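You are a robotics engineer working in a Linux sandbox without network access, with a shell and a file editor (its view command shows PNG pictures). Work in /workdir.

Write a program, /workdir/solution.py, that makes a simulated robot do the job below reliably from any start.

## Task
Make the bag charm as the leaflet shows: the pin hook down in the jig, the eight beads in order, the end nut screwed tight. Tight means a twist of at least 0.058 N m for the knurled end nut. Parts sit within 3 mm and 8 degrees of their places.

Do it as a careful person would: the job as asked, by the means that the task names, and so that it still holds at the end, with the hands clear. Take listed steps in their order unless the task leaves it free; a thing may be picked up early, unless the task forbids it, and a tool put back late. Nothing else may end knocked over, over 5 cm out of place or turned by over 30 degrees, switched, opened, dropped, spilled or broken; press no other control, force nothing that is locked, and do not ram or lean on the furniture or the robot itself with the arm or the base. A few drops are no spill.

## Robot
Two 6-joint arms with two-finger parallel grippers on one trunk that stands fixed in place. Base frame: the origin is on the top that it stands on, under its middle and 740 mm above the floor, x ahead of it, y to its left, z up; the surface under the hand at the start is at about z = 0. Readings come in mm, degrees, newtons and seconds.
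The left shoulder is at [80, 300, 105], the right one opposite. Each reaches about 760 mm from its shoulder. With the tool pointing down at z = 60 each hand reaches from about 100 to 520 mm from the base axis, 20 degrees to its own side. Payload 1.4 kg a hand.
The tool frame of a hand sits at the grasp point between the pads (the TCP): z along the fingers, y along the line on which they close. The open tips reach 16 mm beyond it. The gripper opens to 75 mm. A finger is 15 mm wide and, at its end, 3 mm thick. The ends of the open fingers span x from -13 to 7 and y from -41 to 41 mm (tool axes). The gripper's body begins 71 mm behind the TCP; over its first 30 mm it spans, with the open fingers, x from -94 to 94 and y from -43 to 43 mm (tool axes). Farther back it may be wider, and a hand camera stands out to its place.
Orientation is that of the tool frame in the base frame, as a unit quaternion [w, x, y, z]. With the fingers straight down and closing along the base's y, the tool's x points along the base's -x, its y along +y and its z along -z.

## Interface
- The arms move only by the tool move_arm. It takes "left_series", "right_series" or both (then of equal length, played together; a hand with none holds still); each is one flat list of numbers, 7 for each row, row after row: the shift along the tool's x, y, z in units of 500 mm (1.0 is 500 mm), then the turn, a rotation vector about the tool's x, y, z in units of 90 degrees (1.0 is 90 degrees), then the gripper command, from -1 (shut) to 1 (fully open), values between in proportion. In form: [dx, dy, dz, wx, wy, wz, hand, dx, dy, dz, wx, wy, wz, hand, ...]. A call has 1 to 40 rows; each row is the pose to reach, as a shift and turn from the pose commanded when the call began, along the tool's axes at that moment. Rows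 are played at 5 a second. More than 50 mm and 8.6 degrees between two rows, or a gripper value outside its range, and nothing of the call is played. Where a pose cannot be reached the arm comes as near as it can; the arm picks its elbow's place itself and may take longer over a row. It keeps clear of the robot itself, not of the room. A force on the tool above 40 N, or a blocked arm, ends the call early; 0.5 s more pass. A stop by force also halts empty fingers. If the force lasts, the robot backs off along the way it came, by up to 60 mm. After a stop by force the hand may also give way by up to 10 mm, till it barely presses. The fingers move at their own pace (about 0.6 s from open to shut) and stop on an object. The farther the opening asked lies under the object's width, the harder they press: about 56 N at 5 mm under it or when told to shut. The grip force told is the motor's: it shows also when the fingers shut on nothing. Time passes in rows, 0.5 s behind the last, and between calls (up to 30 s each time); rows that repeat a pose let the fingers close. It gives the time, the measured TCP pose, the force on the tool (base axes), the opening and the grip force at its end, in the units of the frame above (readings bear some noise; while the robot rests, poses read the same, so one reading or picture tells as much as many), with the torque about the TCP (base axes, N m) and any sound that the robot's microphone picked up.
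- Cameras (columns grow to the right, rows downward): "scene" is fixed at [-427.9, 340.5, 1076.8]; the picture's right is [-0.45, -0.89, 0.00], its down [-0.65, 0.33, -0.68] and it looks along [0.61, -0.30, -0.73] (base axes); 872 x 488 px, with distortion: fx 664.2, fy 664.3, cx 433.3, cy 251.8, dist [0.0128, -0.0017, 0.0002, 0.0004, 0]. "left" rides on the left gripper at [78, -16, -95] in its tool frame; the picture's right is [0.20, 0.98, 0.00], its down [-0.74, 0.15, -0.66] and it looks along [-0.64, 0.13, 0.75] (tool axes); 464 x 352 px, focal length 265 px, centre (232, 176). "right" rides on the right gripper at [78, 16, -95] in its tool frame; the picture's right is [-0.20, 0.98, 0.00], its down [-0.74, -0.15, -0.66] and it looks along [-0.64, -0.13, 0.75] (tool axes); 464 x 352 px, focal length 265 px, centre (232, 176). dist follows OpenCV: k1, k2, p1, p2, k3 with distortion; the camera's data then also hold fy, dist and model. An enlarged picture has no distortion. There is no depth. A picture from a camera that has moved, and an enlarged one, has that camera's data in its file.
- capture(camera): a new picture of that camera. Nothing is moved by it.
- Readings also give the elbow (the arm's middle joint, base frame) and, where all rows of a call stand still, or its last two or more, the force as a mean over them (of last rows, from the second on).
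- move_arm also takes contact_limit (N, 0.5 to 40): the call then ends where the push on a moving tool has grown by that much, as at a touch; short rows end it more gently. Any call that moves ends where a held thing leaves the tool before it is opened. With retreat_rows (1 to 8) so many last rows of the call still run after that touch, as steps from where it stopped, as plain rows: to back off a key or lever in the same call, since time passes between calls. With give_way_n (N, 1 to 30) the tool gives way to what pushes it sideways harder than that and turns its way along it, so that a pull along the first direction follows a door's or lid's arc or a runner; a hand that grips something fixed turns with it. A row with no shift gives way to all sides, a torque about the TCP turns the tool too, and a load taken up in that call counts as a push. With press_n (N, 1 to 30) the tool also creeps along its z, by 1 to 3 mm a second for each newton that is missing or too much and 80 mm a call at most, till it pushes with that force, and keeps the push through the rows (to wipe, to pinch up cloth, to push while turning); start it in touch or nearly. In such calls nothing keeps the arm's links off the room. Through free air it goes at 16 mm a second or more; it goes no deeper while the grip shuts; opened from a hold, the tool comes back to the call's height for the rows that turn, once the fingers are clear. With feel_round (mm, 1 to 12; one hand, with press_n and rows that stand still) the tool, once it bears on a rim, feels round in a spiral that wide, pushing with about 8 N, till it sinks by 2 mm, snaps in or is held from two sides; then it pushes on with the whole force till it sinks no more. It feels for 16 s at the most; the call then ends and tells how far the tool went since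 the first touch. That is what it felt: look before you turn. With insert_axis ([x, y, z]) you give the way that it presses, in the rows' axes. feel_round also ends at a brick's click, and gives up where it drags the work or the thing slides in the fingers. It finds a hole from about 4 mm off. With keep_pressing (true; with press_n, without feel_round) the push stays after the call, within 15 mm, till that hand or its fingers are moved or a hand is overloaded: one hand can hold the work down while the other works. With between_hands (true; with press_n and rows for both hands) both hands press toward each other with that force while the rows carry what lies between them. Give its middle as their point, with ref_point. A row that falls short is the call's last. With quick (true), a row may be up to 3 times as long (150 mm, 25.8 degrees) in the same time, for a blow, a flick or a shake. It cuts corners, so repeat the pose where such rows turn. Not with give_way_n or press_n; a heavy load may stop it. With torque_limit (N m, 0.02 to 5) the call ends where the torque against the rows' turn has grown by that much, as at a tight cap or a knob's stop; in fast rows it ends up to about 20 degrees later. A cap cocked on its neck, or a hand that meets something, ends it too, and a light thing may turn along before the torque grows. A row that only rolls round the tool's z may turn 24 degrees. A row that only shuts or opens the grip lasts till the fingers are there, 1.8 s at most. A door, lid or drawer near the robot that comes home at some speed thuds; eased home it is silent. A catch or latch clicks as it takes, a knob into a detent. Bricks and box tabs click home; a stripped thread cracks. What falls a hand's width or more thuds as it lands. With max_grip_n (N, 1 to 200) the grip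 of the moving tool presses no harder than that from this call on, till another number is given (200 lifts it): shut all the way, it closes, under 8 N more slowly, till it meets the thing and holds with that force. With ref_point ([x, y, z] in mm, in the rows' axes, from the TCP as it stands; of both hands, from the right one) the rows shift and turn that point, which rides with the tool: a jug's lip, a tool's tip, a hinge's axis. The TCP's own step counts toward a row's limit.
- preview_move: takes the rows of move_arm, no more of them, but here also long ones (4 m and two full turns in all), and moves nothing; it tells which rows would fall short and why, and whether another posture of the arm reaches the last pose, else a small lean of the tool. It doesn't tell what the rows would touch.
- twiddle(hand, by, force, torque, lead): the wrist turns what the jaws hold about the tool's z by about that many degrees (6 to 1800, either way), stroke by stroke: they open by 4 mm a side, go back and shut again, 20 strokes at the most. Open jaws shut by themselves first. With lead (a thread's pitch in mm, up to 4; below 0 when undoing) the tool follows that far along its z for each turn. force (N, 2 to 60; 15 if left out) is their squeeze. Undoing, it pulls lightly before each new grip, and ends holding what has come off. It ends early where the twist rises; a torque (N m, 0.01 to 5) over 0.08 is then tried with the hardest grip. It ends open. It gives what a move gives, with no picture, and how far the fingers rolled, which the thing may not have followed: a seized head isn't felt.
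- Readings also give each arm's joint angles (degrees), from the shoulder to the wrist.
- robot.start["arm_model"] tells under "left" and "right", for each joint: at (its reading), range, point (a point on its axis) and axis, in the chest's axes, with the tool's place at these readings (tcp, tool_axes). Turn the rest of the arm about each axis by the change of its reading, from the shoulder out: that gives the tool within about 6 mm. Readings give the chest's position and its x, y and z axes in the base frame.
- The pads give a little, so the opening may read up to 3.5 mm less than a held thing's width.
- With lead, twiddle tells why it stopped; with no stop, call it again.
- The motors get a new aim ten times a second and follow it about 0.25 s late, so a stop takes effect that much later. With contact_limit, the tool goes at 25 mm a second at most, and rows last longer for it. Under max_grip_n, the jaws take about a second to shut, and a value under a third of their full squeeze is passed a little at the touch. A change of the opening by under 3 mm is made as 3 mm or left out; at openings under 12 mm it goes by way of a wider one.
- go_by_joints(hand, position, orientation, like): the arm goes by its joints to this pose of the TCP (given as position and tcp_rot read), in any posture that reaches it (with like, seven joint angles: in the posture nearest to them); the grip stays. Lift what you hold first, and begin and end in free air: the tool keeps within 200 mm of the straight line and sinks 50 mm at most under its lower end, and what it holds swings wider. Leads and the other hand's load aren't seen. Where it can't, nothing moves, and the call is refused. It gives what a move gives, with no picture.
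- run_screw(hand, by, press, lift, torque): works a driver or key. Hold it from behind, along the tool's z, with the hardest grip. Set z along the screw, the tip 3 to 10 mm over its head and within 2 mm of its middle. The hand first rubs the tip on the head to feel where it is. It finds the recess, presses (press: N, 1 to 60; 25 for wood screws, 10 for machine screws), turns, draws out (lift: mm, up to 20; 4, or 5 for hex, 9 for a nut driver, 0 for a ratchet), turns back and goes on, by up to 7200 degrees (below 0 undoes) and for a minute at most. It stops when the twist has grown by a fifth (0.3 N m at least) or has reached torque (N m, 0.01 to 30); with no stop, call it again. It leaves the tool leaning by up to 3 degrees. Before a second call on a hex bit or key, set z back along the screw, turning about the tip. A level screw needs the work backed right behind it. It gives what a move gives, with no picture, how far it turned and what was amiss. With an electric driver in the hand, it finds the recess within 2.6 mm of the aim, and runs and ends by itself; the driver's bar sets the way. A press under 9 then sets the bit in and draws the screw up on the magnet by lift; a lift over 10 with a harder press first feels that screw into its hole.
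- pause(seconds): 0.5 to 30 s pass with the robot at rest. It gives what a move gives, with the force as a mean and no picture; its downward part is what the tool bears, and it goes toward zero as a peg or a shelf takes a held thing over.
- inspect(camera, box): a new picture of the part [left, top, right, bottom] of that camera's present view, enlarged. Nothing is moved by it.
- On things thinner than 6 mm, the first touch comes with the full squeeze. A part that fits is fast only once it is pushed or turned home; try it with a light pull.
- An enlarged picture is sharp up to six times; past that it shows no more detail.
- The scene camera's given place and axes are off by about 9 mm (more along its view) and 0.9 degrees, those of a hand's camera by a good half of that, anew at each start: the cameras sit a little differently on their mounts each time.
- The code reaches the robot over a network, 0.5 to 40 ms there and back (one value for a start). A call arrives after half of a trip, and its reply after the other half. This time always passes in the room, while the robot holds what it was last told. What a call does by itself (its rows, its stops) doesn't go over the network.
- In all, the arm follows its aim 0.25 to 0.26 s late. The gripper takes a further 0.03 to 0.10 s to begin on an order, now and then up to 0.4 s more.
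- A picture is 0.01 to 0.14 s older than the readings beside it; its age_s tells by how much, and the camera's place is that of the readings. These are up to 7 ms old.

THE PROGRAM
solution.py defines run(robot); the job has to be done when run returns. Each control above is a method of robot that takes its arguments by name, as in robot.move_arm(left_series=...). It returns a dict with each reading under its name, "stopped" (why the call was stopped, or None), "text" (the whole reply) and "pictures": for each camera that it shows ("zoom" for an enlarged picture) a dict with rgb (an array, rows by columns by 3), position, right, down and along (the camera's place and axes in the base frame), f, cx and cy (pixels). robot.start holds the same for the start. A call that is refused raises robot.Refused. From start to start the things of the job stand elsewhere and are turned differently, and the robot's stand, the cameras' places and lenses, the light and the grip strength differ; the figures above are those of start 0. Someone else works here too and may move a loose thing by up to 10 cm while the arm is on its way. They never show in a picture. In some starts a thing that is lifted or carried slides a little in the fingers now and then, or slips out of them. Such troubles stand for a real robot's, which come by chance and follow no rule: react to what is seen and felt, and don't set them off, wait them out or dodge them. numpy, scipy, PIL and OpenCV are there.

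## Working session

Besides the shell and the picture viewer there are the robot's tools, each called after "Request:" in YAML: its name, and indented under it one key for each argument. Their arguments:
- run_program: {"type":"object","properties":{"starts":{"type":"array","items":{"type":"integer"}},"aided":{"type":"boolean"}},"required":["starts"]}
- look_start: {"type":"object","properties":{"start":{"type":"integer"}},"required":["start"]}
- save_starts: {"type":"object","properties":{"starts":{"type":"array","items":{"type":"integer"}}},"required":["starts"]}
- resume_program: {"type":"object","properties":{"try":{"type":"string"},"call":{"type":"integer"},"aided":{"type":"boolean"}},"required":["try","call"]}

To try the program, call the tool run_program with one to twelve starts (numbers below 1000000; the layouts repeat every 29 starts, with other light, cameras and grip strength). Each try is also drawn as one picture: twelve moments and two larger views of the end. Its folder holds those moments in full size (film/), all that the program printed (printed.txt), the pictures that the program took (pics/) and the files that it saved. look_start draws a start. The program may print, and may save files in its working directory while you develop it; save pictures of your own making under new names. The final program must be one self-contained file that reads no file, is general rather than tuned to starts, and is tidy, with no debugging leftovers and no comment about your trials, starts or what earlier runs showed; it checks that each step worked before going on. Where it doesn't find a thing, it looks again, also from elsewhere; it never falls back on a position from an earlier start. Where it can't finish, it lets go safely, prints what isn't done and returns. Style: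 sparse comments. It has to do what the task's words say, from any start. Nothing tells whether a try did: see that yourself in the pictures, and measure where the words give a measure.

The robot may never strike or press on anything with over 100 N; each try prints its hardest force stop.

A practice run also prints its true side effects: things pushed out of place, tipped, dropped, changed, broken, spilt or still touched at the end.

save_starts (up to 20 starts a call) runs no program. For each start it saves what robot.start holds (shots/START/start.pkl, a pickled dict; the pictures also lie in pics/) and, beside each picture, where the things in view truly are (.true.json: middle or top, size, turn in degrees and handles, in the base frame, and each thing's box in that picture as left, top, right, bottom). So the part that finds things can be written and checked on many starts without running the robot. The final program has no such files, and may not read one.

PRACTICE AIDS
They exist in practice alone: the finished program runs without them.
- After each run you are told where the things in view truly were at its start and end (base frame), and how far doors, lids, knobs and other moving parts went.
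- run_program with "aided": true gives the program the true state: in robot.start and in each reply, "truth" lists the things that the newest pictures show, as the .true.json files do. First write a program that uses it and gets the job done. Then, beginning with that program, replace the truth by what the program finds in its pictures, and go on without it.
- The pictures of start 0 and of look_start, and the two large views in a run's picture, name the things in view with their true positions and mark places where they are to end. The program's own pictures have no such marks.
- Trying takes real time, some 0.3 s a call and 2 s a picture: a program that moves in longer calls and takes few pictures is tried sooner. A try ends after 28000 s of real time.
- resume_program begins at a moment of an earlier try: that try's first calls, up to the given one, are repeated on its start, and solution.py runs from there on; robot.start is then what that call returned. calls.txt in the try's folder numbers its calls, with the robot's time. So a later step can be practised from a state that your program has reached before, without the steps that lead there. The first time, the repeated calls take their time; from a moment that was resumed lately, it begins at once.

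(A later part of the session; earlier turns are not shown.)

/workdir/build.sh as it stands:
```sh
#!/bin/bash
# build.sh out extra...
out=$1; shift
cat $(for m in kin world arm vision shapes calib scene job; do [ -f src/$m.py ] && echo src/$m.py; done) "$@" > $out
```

```bash
cd /workdir; cat runs/007_start0/out.txt
```

```text
park None
park None
left (-25, 200, 190, 0, 12) None 0 1.4
left (15, 200, 190, 0, 12) None 2 1.9
left (55, 200, 190, 0, 12) None 9 4.0
left (95, 200, 190, 10, 15) None 3 2.8
left (85, 300, 160, -55, 15) None 6 3.6
left (65, 340, 180, 45, 22) None 2 2.7
left (50, 400, 200, -10, 28) None 1 2.5
left (25, 300, 130, 55, 25) None 5 3.1
left (5, 380, 170, -10, 20) None 0 2.2
left (-5, 330, 130, 75, 10) None 7 3.4
right (-25, 200, 190, 0, 12) None 0 1.4
right (15, 200, 190, 0, 12) None 4 2.7
right (55, 200, 190, 0, 12) None 9 3.6
right (95, 200, 190, 10, 15) None 4 2.6
right (85, 300, 160, -55, 15) None 9 4.3
right (65, 340, 180, 45, 22) None 5 3.9
right (50, 400, 200, -10, 28) None 1 2.2
right (25, 300, 130, 55, 25) None 6 3.4
right (5, 380, 170, -10, 20) None 0 2.1
right (-5, 330, 130, 75, 10) None 5 3.0
step [0.5 0.  0. ] [ 0.3 -0.4  0.2] [0.5 0.  0. ]
step [0.5 0.  0. ] [ 0.6 -1.  -1. ] [1. 0. 0.]
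step [0.5 0.  0. ] [ 1.  -0.9  0.2] [ 1.5 -0.  -0. ]
step [1. 0. 0.] [ 1.9 -0.8  0.5] [ 2.5 -0.  -0. ]
step [1. 0. 0.] [ 2.5 -1.3  0.4] [ 3.5 -0.  -0. ]
step [-0.5 -0.  -0. ] [ 2.5 -1.3  0.4] [ 3. -0. -0.]
step [-0.5 -0.  -0. ] [ 2.3 -1.3  0.5] [ 2.5  0.  -0. ]
step [-1. -0. -0.] [ 1.1 -1.6 -0.9] [ 1.5  0.  -0. ]
step [-2. -0. -0.] [-1.4 -2.2 -1.6] [-0.5 -0.  -0. ]
step [2. 0. 0.] [-0.1 -2.7 -0.6] [ 1.5 -0.  -0. ]
step [-1. -0. -0.] [-0.9 -2.  -0.4] [ 0.5 -0.  -0. ]
step [0.  0.5 0. ] [-0.9 -1.9 -0.5] [ 0.5  0.5 -0. ]
step [0.  0.5 0. ] [-1.  -1.9 -0.5] [ 0.5  1.  -0. ]
step [0.  0.5 0. ] [-0.8 -1.  -0.4] [ 0.5  1.5 -0. ]
step [0. 1. 0.] [-0.4 -0.5 -0.5] [ 0.5  2.5 -0. ]
step [0. 1. 0.] [-0.9  1.2  0.1] [ 0.5  3.5 -0. ]
step [-0.  -0.5 -0. ] [-0.1  1.   0. ] [ 0.5  3.  -0. ]
step [-0.  -0.5 -0. ] [-0.1  1.   0. ] [ 0.5  2.5 -0. ]
step [-0. -1. -0.] [ 0.  -0.5 -0.5] [ 0.5  1.5 -0. ]
step [-0. -2. -0.] [-0.9 -3.3 -1.2] [ 0.5 -0.5 -0. ]
step [0. 2. 0.] [-1.  -1.5 -1.1] [ 0.5  1.5 -0. ]
step [-0. -1. -0.] [-0.9 -1.8 -1.7] [ 0.5  0.5 -0. ]
step [0.  0.  0.5] [-0.3 -1.7 -0.7] [0.5 0.5 0.5]
step [0.  0.  0.5] [-0.1 -1.2  0.9] [0.5 0.5 1. ]
step [0.  0.  0.5] [ 0.  -1.5  1. ] [0.5 0.5 1.5]
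step [0. 0. 1.] [-0.1 -1.8  2.1] [0.5 0.5 2.5]
step [0. 0. 1.] [ 0.4 -1.5  3.8] [0.5 0.5 3.5]
step [-0.  -0.  -0.5] [ 0.4 -1.4  3.8] [0.5 0.5 3. ]
step [-0.  -0.  -0.5] [ 0.4 -1.4  3.5] [0.5 0.5 2.5]
step [-0. -0. -1.] [-0.5 -2.3  1.2] [0.5 0.5 1.5]
step [-0. -0. -2.] [-1.4 -1.8 -1.6] [ 0.5  0.5 -0.5]
step [0. 0. 2.] [-0.5 -1.2  1. ] [0.5 0.5 1.5]
step [-0. -0. -1.] [ 0.  -1.8  0.1] [0.5 0.5 0.5]
```

Request:
run_program:
  starts: [3,5,8,11,15,17,21,25]
  aided: true

```text
start 3: the program ran to its end; ended at 110 s after 144 calls; force stops 0; side effects: none; picture: runs/008_start3/film.png
truly, at the start (base frame, mm): charm pin middle [407.0, -92.0, 22.0], turned 0.0 degrees; gold disc bead middle [171.0, 127.0, 5.0], turned -6.0 degrees; teal barrel bead middle [300.0, -158.0, 10.0], turned 82.0 degrees; large orange bead middle [165.0, -11.0, 12.0], turned -17.0 degrees; white round bead middle [175.0, 266.0, 9.0], turned 80.0 degrees; purple cube bead middle [349.0, 214.0, 9.0], turned 98.0 degrees; teal barrel bead middle [416.0, 350.0, 10.0], turned 17.0 degrees; gold disc bead middle [295.0, 86.0, 6.0], turned -107.0 degrees; knurled end nut middle [190.0, -144.0, 8.0], turned 164.0 degrees; green cube bead middle [335.0, 395.0, 19.0], turned -90.0 degrees; bead board middle [305.0, 340.0, 8.0], turned -90.0 degrees; pin rest middle [408.0, -95.0, 13.0], turned -90.0 degrees; leaflet middle [653.0, 258.0, 133.0], turned -105.0 degrees; pink round bead middle [335.0, -40.0, 19.0], turned -90.0 degrees; bead board middle [305.0, -40.0, 8.0], turned -90.0 degrees; cord spool middle [720.0, -410.0, 20.0], turned -90.0 degrees
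truly, at the end (base frame, mm): charm pin middle [407.0, -92.0, 22.0], turned 0.0 degrees; gold disc bead middle [171.0, 127.0, 5.0], turned -6.0 degrees; teal barrel bead middle [300.0, -158.0, 10.0], turned 82.0 degrees; large orange bead middle [165.0, -11.0, 12.0], turned -17.0 degrees; white round bead middle [175.0, 266.0, 9.0], turned 80.0 degrees; purple cube bead middle [349.0, 214.0, 9.0], turned 98.0 degrees; teal barrel bead middle [416.0, 350.0, 10.0], turned 17.0 degrees; gold disc bead middle [295.0, 86.0, 6.0], turned -107.0 degrees; knurled end nut middle [190.0, -144.0, 8.0], turned 164.0 degrees; bead board middle [305.0, 340.0, 8.0], turned -90.0 degrees

start 5: the program ran to its end; ended at 110 s after 154 calls; force stops 0; side effects: none; picture: runs/008_start5/film.png
truly, at the start (base frame, mm): charm pin middle [430.0, -129.0, 22.0], turned 5.0 degrees; gold disc bead middle [126.0, 272.0, 5.0], turned 5.0 degrees; teal barrel bead middle [142.0, 105.0, 10.0], turned 15.0 degrees; white round bead middle [99.0, -86.0, 9.0], turned 12.0 degrees; large orange bead middle [354.0, 90.0, 12.0], turned 102.0 degrees; white round bead middle [441.0, 193.0, 9.0], turned -86.0 degrees; purple cube bead middle [126.0, 206.0, 9.0], turned 173.0 degrees; teal barrel bead middle [416.0, 369.0, 8.0], turned -160.0 degrees; gold disc bead middle [466.0, 84.0, 5.0], turned -43.0 degrees; knurled end nut middle [182.0, 62.0, 8.0], turned 160.0 degrees; bead board middle [331.0, 329.0, 8.0], turned -89.0 degrees; green cube bead middle [360.0, 384.0, 19.0], turned -89.0 degrees; black barrel bead middle [301.0, 329.0, 20.0], turned -89.0 degrees; pin rest middle [431.0, -132.0, 13.0], turned -85.0 degrees; pink round bead middle [335.0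, -90.0, 19.0], turned -90.0 degrees; bead board middle [305.0, -90.0, 8.0], turned -90.0 degrees
truly, at the end (base frame, mm): charm pin middle [430.0, -129.0, 22.0], turned 5.0 degrees; gold disc bead middle [126.0, 272.0, 5.0], turned 5.0 degrees; teal barrel bead middle [142.0, 105.0, 10.0], turned 15.0 degrees; white round bead middle [99.0, -86.0, 9.0], turned 12.0 degrees; large orange bead middle [354.0, 90.0, 12.0], turned 102.0 degrees; white round bead middle [441.0, 193.0, 9.0], turned -86.0 degrees; purple cube bead middle [126.0, 206.0, 9.0], turned 173.0 degrees; teal barrel bead middle [416.0, 369.0, 8.0], turned -160.0 degrees; gold disc bead middle [466.0, 84.0, 5.0], turned -43.0 degrees; knurled end nut middle [182.0, 62.0, 8.0], turned 160.0 degrees; black barrel bead middle [301.0, 329.0, 20.0], turned -89.0 degrees; green cube bead middle [360.0, 384.0, 19.0], turned -89.0 degrees; bead board middle [331.0, 329.0, 8.0], turned -89.0 degrees

start 8: the program ran to its end; ended at 108 s after 154 calls; force stops 0; side effects: none; picture: runs/008_start8/film.png
truly, at the start (base frame, mm): charm pin middle [328.0, -303.0, 22.0], turned 0.0 degrees; gold disc bead middle [304.0, -134.0, 5.0], turned 22.0 degrees; teal barrel bead middle [251.0, -154.0, 10.0], turned -70.0 degrees; white round bead middle [389.0, 20.0, 9.0], turned -146.0 degrees; large orange bead middle [91.0, -158.0, 12.0], turned 115.0 degrees; white round bead middle [101.0, -88.0, 9.0], turned -111.0 degrees; purple cube bead middle [90.0, -44.0, 9.0], turned 175.0 degrees; teal barrel bead middle [107.0, 33.0, 10.0], turned -175.0 degrees; gold disc bead middle [366.0, -118.0, 5.0], turned 90.0 degrees; knurled end nut middle [22.0, -197.0, 8.0],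 turned 11.0 degrees; pin rest middle [329.0, -306.0, 13.0], turned -90.0 degrees; leaflet middle [550.0, -214.0, 133.0], turned -94.0 degrees; pink round bead middle [235.0, -290.0, 19.0], turned -90.0 degrees; bead board middle [205.0, -290.0, 8.0], turned -90.0 degrees; sealed bead jar middle [630.0, 290.0, 40.0], turned -81.0 degrees; green cube bead middle [235.0, 145.0, 19.0], turned -90.0 degrees
truly, at the end (base frame, mm): charm pin middle [328.0, -303.0, 22.0], turned 0.0 degrees; gold disc bead middle [304.0, -134.0, 5.0], turned 22.0 degrees; teal barrel bead middle [251.0, -154.0, 10.0], turned -70.0 degrees; large orange bead middle [91.0, -158.0, 12.0], turned 115.0 degrees; white round bead middle [101.0, -88.0, 9.0], turned -111.0 degrees; purple cube bead middle [90.0, -44.0, 9.0], turned 175.0 degrees; teal barrel bead middle [107.0, 33.0, 10.0], turned -175.0 degrees; gold disc bead middle [366.0, -118.0, 5.0], turned 90.0 degrees; knurled end nut middle [22.0, -197.0, 8.0], turned 11.0 degrees; pink round bead middle [235.0, -290.0, 19.0], turned -90.0 degrees; bead board middle [205.0, -290.0, 8.0], turned -90.0 degrees; pin rest middle [329.0, -306.0, 13.0], turned -90.0 degrees; green cube bead middle [235.0, 145.0, 19.0], turned -90.0 degrees; bead board middle [205.0, 90.0, 8.0], turned -90.0 degrees

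start 11: the program ran to its end; ended at 101 s after 138 calls; force stops 0; side effects: none; picture: runs/008_start11/film.png
truly, at the start (base frame, mm): charm pin middle [546.0, 113.0, 22.0], turned 79.0 degrees; gold disc bead middle [269.0, 100.0, 5.0], turned 39.0 degrees; teal barrel bead middle [312.0, -113.0, 10.0], turned -106.0 degrees; white round bead middle [6.0, -94.0, 9.0], turned -153.0 degrees; large orange bead middle [692.0, 38.0, 12.0], turned 165.0 degrees; white round bead middle [695.0, -63.0, 9.0], turned 175.0 degrees; purple cube bead middle [338.0, 91.0, 9.0], turned -41.0 degrees; teal barrel bead middle [407.0, 94.0, 10.0], turned 12.0 degrees; gold disc bead middle [286.0, -14.0, 7.0], turned 142.0 degrees; knurled end nut middle [437.0, -85.0, 8.0], turned -79.0 degrees; leaflet middle [439.0, 336.0, 133.0], turned -16.0 degrees; pin rest middle [550.0, 112.0, 13.0], turned -11.0 degrees; pink round bead middle [540.0, 35.0, 19.0], turned 0.0 degrees; bead board middle [540.0, 5.0, 8.0], turned 0.0 degrees; bead board middle [160.0, 5.0, 8.0], turned 0.0 degrees; black barrel bead middle [160.0, -25.0, 20.0], turned 0.0 degrees
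truly, at the end (base frame, mm): charm pin middle [546.0, 113.0, 22.0], turned 79.0 degrees; gold disc bead middle [269.0, 100.0, 5.0], turned 39.0 degrees; teal barrel bead middle [312.0, -113.0, 10.0], turned -106.0 degrees; white round bead middle [6.0, -94.0, 9.0], turned -153.0 degrees; large orange bead middle [692.0, 38.0, 12.0], turned 165.0 degrees; white round bead middle [695.0, -63.0, 9.0], turned 175.0 degrees; purple cube bead middle [338.0, 91.0, 9.0], turned -41.0 degrees; teal barrel bead middle [407.0, 94.0, 10.0], turned 12.0 degrees; gold disc bead middle [286.0, -14.0, 7.0], turned 142.0 degrees; knurled end nut middle [437.0, -85.0, 8.0], turned -79.0 degrees; green cube bead middle [105.0, 35.0, 19.0], turned 0.0 degrees; leaflet middle [439.0, 336.0, 133.0], turned -16.0 degrees; bead board middle [160.0, 5.0, 8.0], turned 0.0 degrees; black barrel bead middle [160.0, -25.0, 20.0], turned 0.0 degrees; sealed bead jar middle [-40.0, 430.0, 40.0], turned 9.0 degrees; pin rest middle [550.0, 112.0, 13.0], turned -11.0 degrees

start 15: the program ran to its end; ended at 109 s after 162 calls; force stops 0; side effects: none; picture: runs/008_start15/film.png
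truly, at the start (base frame, mm): charm pin middle [453.0, 4.0, 22.0], turned 3.0 degrees; gold disc bead middle [439.0, 362.0, 5.0], turned -137.0 degrees; teal barrel bead middle [339.0, 196.0, 10.0], turned -154.0 degrees; white round bead middle [401.0, 223.0, 9.0], turned -136.0 degrees; white round bead middle [136.0, 205.0, 9.0], turned -152.0 degrees; purple cube bead middle [486.0, 241.0, 9.0], turned -97.0 degrees; teal barrel bead middle [183.0, 152.0, 10.0], turned -109.0 degrees; gold disc bead middle [467.0, 123.0, 5.0], turned -52.0 degrees; knurled end nut middle [163.0, -93.0, 7.0], turned 138.0 degrees; bead board middle [305.0, 340.0, 8.0], turned -90.0 degrees; green cube bead middle [335.0, 395.0, 19.0], turned -90.0 degrees; black barrel bead middle [275.0, 340.0, 20.0], turned -90.0 degrees; leaflet middle [648.0, 218.0, 133.0], turned -89.0 degrees; pink round bead middle [282.0, -40.0, 19.0], turned -111.0 degrees; pin rest middle [454.0, 1.0, 13.0], turned -87.0 degrees; bead board middle [254.0, -30.0, 8.0], turned -111.0 degrees
truly, at the end (base frame, mm): charm pin middle [453.0, 4.0, 22.0], turned 3.0 degrees; gold disc bead middle [439.0, 362.0, 5.0], turned -137.0 degrees; teal barrel bead middle [339.0, 196.0, 10.0], turned -154.0 degrees; white round bead middle [401.0, 223.0, 9.0], turned -136.0 degrees; large orange bead middle [274.0, -197.0, 12.0], turned 174.0 degrees; white round bead middle [136.0, 205.0, 9.0], turned -152.0 degrees; purple cube bead middle [486.0, 241.0, 9.0], turned -97.0 degrees; teal barrel bead middle [183.0, 152.0, 10.0], turned -109.0 degrees; gold disc bead middle [467.0, 123.0, 5.0], turned -52.0 degrees; black barrel bead middle [275.0, 340.0, 20.0], turned -90.0 degrees; green cube bead middle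 [335.0, 395.0, 19.0], turned -90.0 degrees; bead board middle [305.0, 340.0, 8.0], turned -90.0 degrees

start 17: the program ran to its end; ended at 109 s after 152 calls; force stops 0; side effects: none; picture: runs/008_start17/film.png
truly, at the start (base frame, mm): charm pin middle [429.0, -135.0, 22.0], turned 23.0 degrees; gold disc bead middle [425.0, 180.0, 5.0], turned -7.0 degrees; teal barrel bead middle [331.0, 2.0, 10.0], turned 9.0 degrees; white round bead middle [208.0, 8.0, 9.0], turned -42.0 degrees; large orange bead middle [287.0, -35.0, 12.0], turned -6.0 degrees; white round bead middle [387.0, 113.0, 9.0], turned -30.0 degrees; purple cube bead middle [485.0, 67.0, 9.0], turned 8.0 degrees; teal barrel bead middle [506.0, 109.0, 10.0], turned 102.0 degrees; gold disc bead middle [476.0, -8.0, 5.0], turned -85.0 degrees; knurled end nut middle [381.0, 23.0, 8.0], turned -99.0 degrees; green cube bead middle [335.0, 295.0, 19.0], turned -90.0 degrees; bead board middle [305.0, 240.0, 8.0], turned -90.0 degrees; black barrel bead middle [275.0, 240.0, 20.0], turned -90.0 degrees; pink round bead middle [335.0, -140.0, 19.0], turned -90.0 degrees; pin rest middle [431.0, -138.0, 13.0], turned -67.0 degrees; bead board middle [305.0, -140.0, 8.0], turned -90.0 degrees
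truly, at the end (base frame, mm): charm pin middle [429.0, -135.0, 22.0], turned 23.0 degrees; gold disc bead middle [425.0, 180.0, 5.0], turned -7.0 degrees; teal barrel bead middle [331.0, 2.0, 10.0], turned 9.0 degrees; white round bead middle [387.0, 113.0, 9.0], turned -30.0 degrees; purple cube bead middle [485.0, 67.0, 9.0], turned 8.0 degrees; teal barrel bead middle [506.0, 109.0, 10.0], turned 102.0 degrees; gold disc bead middle [476.0, -8.0, 5.0], turned -85.0 degrees; knurled end nut middle [381.0, 23.0, 8.0], turned -99.0 degrees; green cube bead middle [335.0, 295.0, 19.0], turned -90.0 degrees; black barrel bead middle [275.0, 240.0, 20.0], turned -90.0 degrees; bead board middle [305.0, 240.0, 8.0], turned -90.0 degrees; bead board middle [305.0, -140.0, 8.0], turned -90.0 degrees; pink round bead middle [335.0, -140.0, 19.0], turned -90.0 degrees

start 21: the program ran to its end; ended at 111 s after 155 calls; force stops 0; side effects: none; picture: runs/008_start21/film.png
truly, at the start (base frame, mm): charm pin middle [429.0, -136.0, 22.0], turned -5.0 degrees; gold disc bead middle [206.0, 13.0, 5.0], turned -15.0 degrees; teal barrel bead middle [387.0, 194.0, 10.0], turned -86.0 degrees; white round bead middle [350.0, -3.0, 9.0], turned 34.0 degrees; large orange bead middle [192.0, -192.0, 22.0], turned 80.0 degrees; white round bead middle [366.0, -198.0, 9.0], turned -116.0 degrees; purple cube bead middle [209.0, 189.0, 19.0], turned -25.0 degrees; teal barrel bead middle [450.0, 297.0, 10.0], turned -73.0 degrees; gold disc bead middle [408.0, 38.0, 5.0], turned -32.0 degrees; knurled end nut middle [220.0, 78.0, 8.0], turned 25.0 degrees; green cube bead middle [229.0, 312.0, 19.0], turned -78.0 degrees; pin rest middle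 [429.0, -140.0, 13.0], turned -95.0 degrees; bead board middle [211.0, 252.0, 8.0], turned -78.0 degrees; pink round bead middle [250.0, -163.0, 19.0], turned -110.0 degrees; black barrel bead middle [182.0, 246.0, 20.0], turned -78.0 degrees; bead board middle [222.0, -153.0, 8.0], turned -110.0 degrees
truly, at the end (base frame, mm): charm pin middle [429.0, -136.0, 22.0], turned -5.0 degrees; gold disc bead middle [206.0, 13.0, 5.0], turned -15.0 degrees; teal barrel bead middle [387.0, 194.0, 10.0], turned -86.0 degrees; white round bead middle [350.0, -3.0, 9.0], turned 34.0 degrees; large orange bead middle [192.0, -192.0, 22.0], turned 80.0 degrees; white round bead middle [366.0, -198.0, 9.0], turned -116.0 degrees; purple cube bead middle [209.0, 189.0, 19.0], turned -25.0 degrees; teal barrel bead middle [450.0, 297.0, 10.0], turned -73.0 degrees; gold disc bead middle [408.0, 38.0, 5.0], turned -32.0 degrees; knurled end nut middle [220.0, 78.0, 8.0], turned 25.0 degrees; green cube bead middle [229.0, 312.0, 19.0], turned -78.0 degrees; black barrel bead middle [182.0, 246.0, 20.0], turned -78.0 degrees; bead board middle [211.0, 252.0, 8.0], turned -78.0 degrees; bead board middle [222.0, -153.0, 8.0], turned -110.0 degrees; pin rest middle [429.0, -140.0, 13.0], turned -95.0 degrees

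start 25: the program ran to its end; ended at 110 s after 152 calls; force stops 0; side effects: none; picture: runs/008_start25/film.png
truly, at the start (base frame, mm): charm pin middle [455.0, -62.0, 22.0], turned -17.0 degrees; gold disc bead middle [441.0, 194.0, 5.0], turned -159.0 degrees; teal barrel bead middle [194.0, 127.0, 10.0], turned -29.0 degrees; white round bead middle [438.0, 74.0, 9.0], turned -122.0 degrees; large orange bead middle [210.0, 189.0, 12.0], turned -39.0 degrees; white round bead middle [363.0, 171.0, 9.0], turned 105.0 degrees; purple cube bead middle [455.0, 134.0, 9.0], turned -178.0 degrees; teal barrel bead middle [383.0, 229.0, 10.0], turned -151.0 degrees; gold disc bead middle [228.0, -90.0, 5.0], turned 106.0 degrees; knurled end nut middle [177.0, -33.0, 8.0], turned 93.0 degrees; green cube bead middle [335.0, 395.0, 19.0], turned -90.0 degrees; bead board middle [305.0, 340.0, 8.0], turned -90.0 degrees; pink round bead middle [341.0, -71.0, 19.0], turned -96.0 degrees; pin rest middle [454.0, -65.0, 13.0], turned -107.0 degrees; bead board middle [311.0, -68.0, 8.0], turned -96.0 degrees; leaflet middle [650.0, 141.0, 133.0], turned -83.0 degrees
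truly, at the end (base frame, mm): charm pin middle [455.0, -62.0, 22.0], turned -17.0 degrees; gold disc bead middle [441.0, 194.0, 5.0], turned -159.0 degrees; teal barrel bead middle [194.0, 127.0, 10.0], turned -29.0 degrees; white round bead middle [438.0, 74.0, 9.0], turned -122.0 degrees; large orange bead middle [210.0, 189.0, 12.0], turned -39.0 degrees; white round bead middle [363.0, 171.0, 9.0], turned 105.0 degrees; purple cube bead middle [455.0, 134.0, 9.0], turned -178.0 degrees; teal barrel bead middle [383.0, 229.0, 10.0], turned -151.0 degrees; gold disc bead middle [228.0, -90.0, 5.0], turned 106.0 degrees; knurled end nut middle [177.0, -33.0, 8.0], turned 93.0 degrees; black barrel bead middle [275.0, 340.0, 20.0], turned -90.0 degrees; green cube bead middle [335.0, 395.0, 19.0], turned -90.0 degrees; bead board middle [305.0, 340.0, 8.0], turned -90.0 degrees
```

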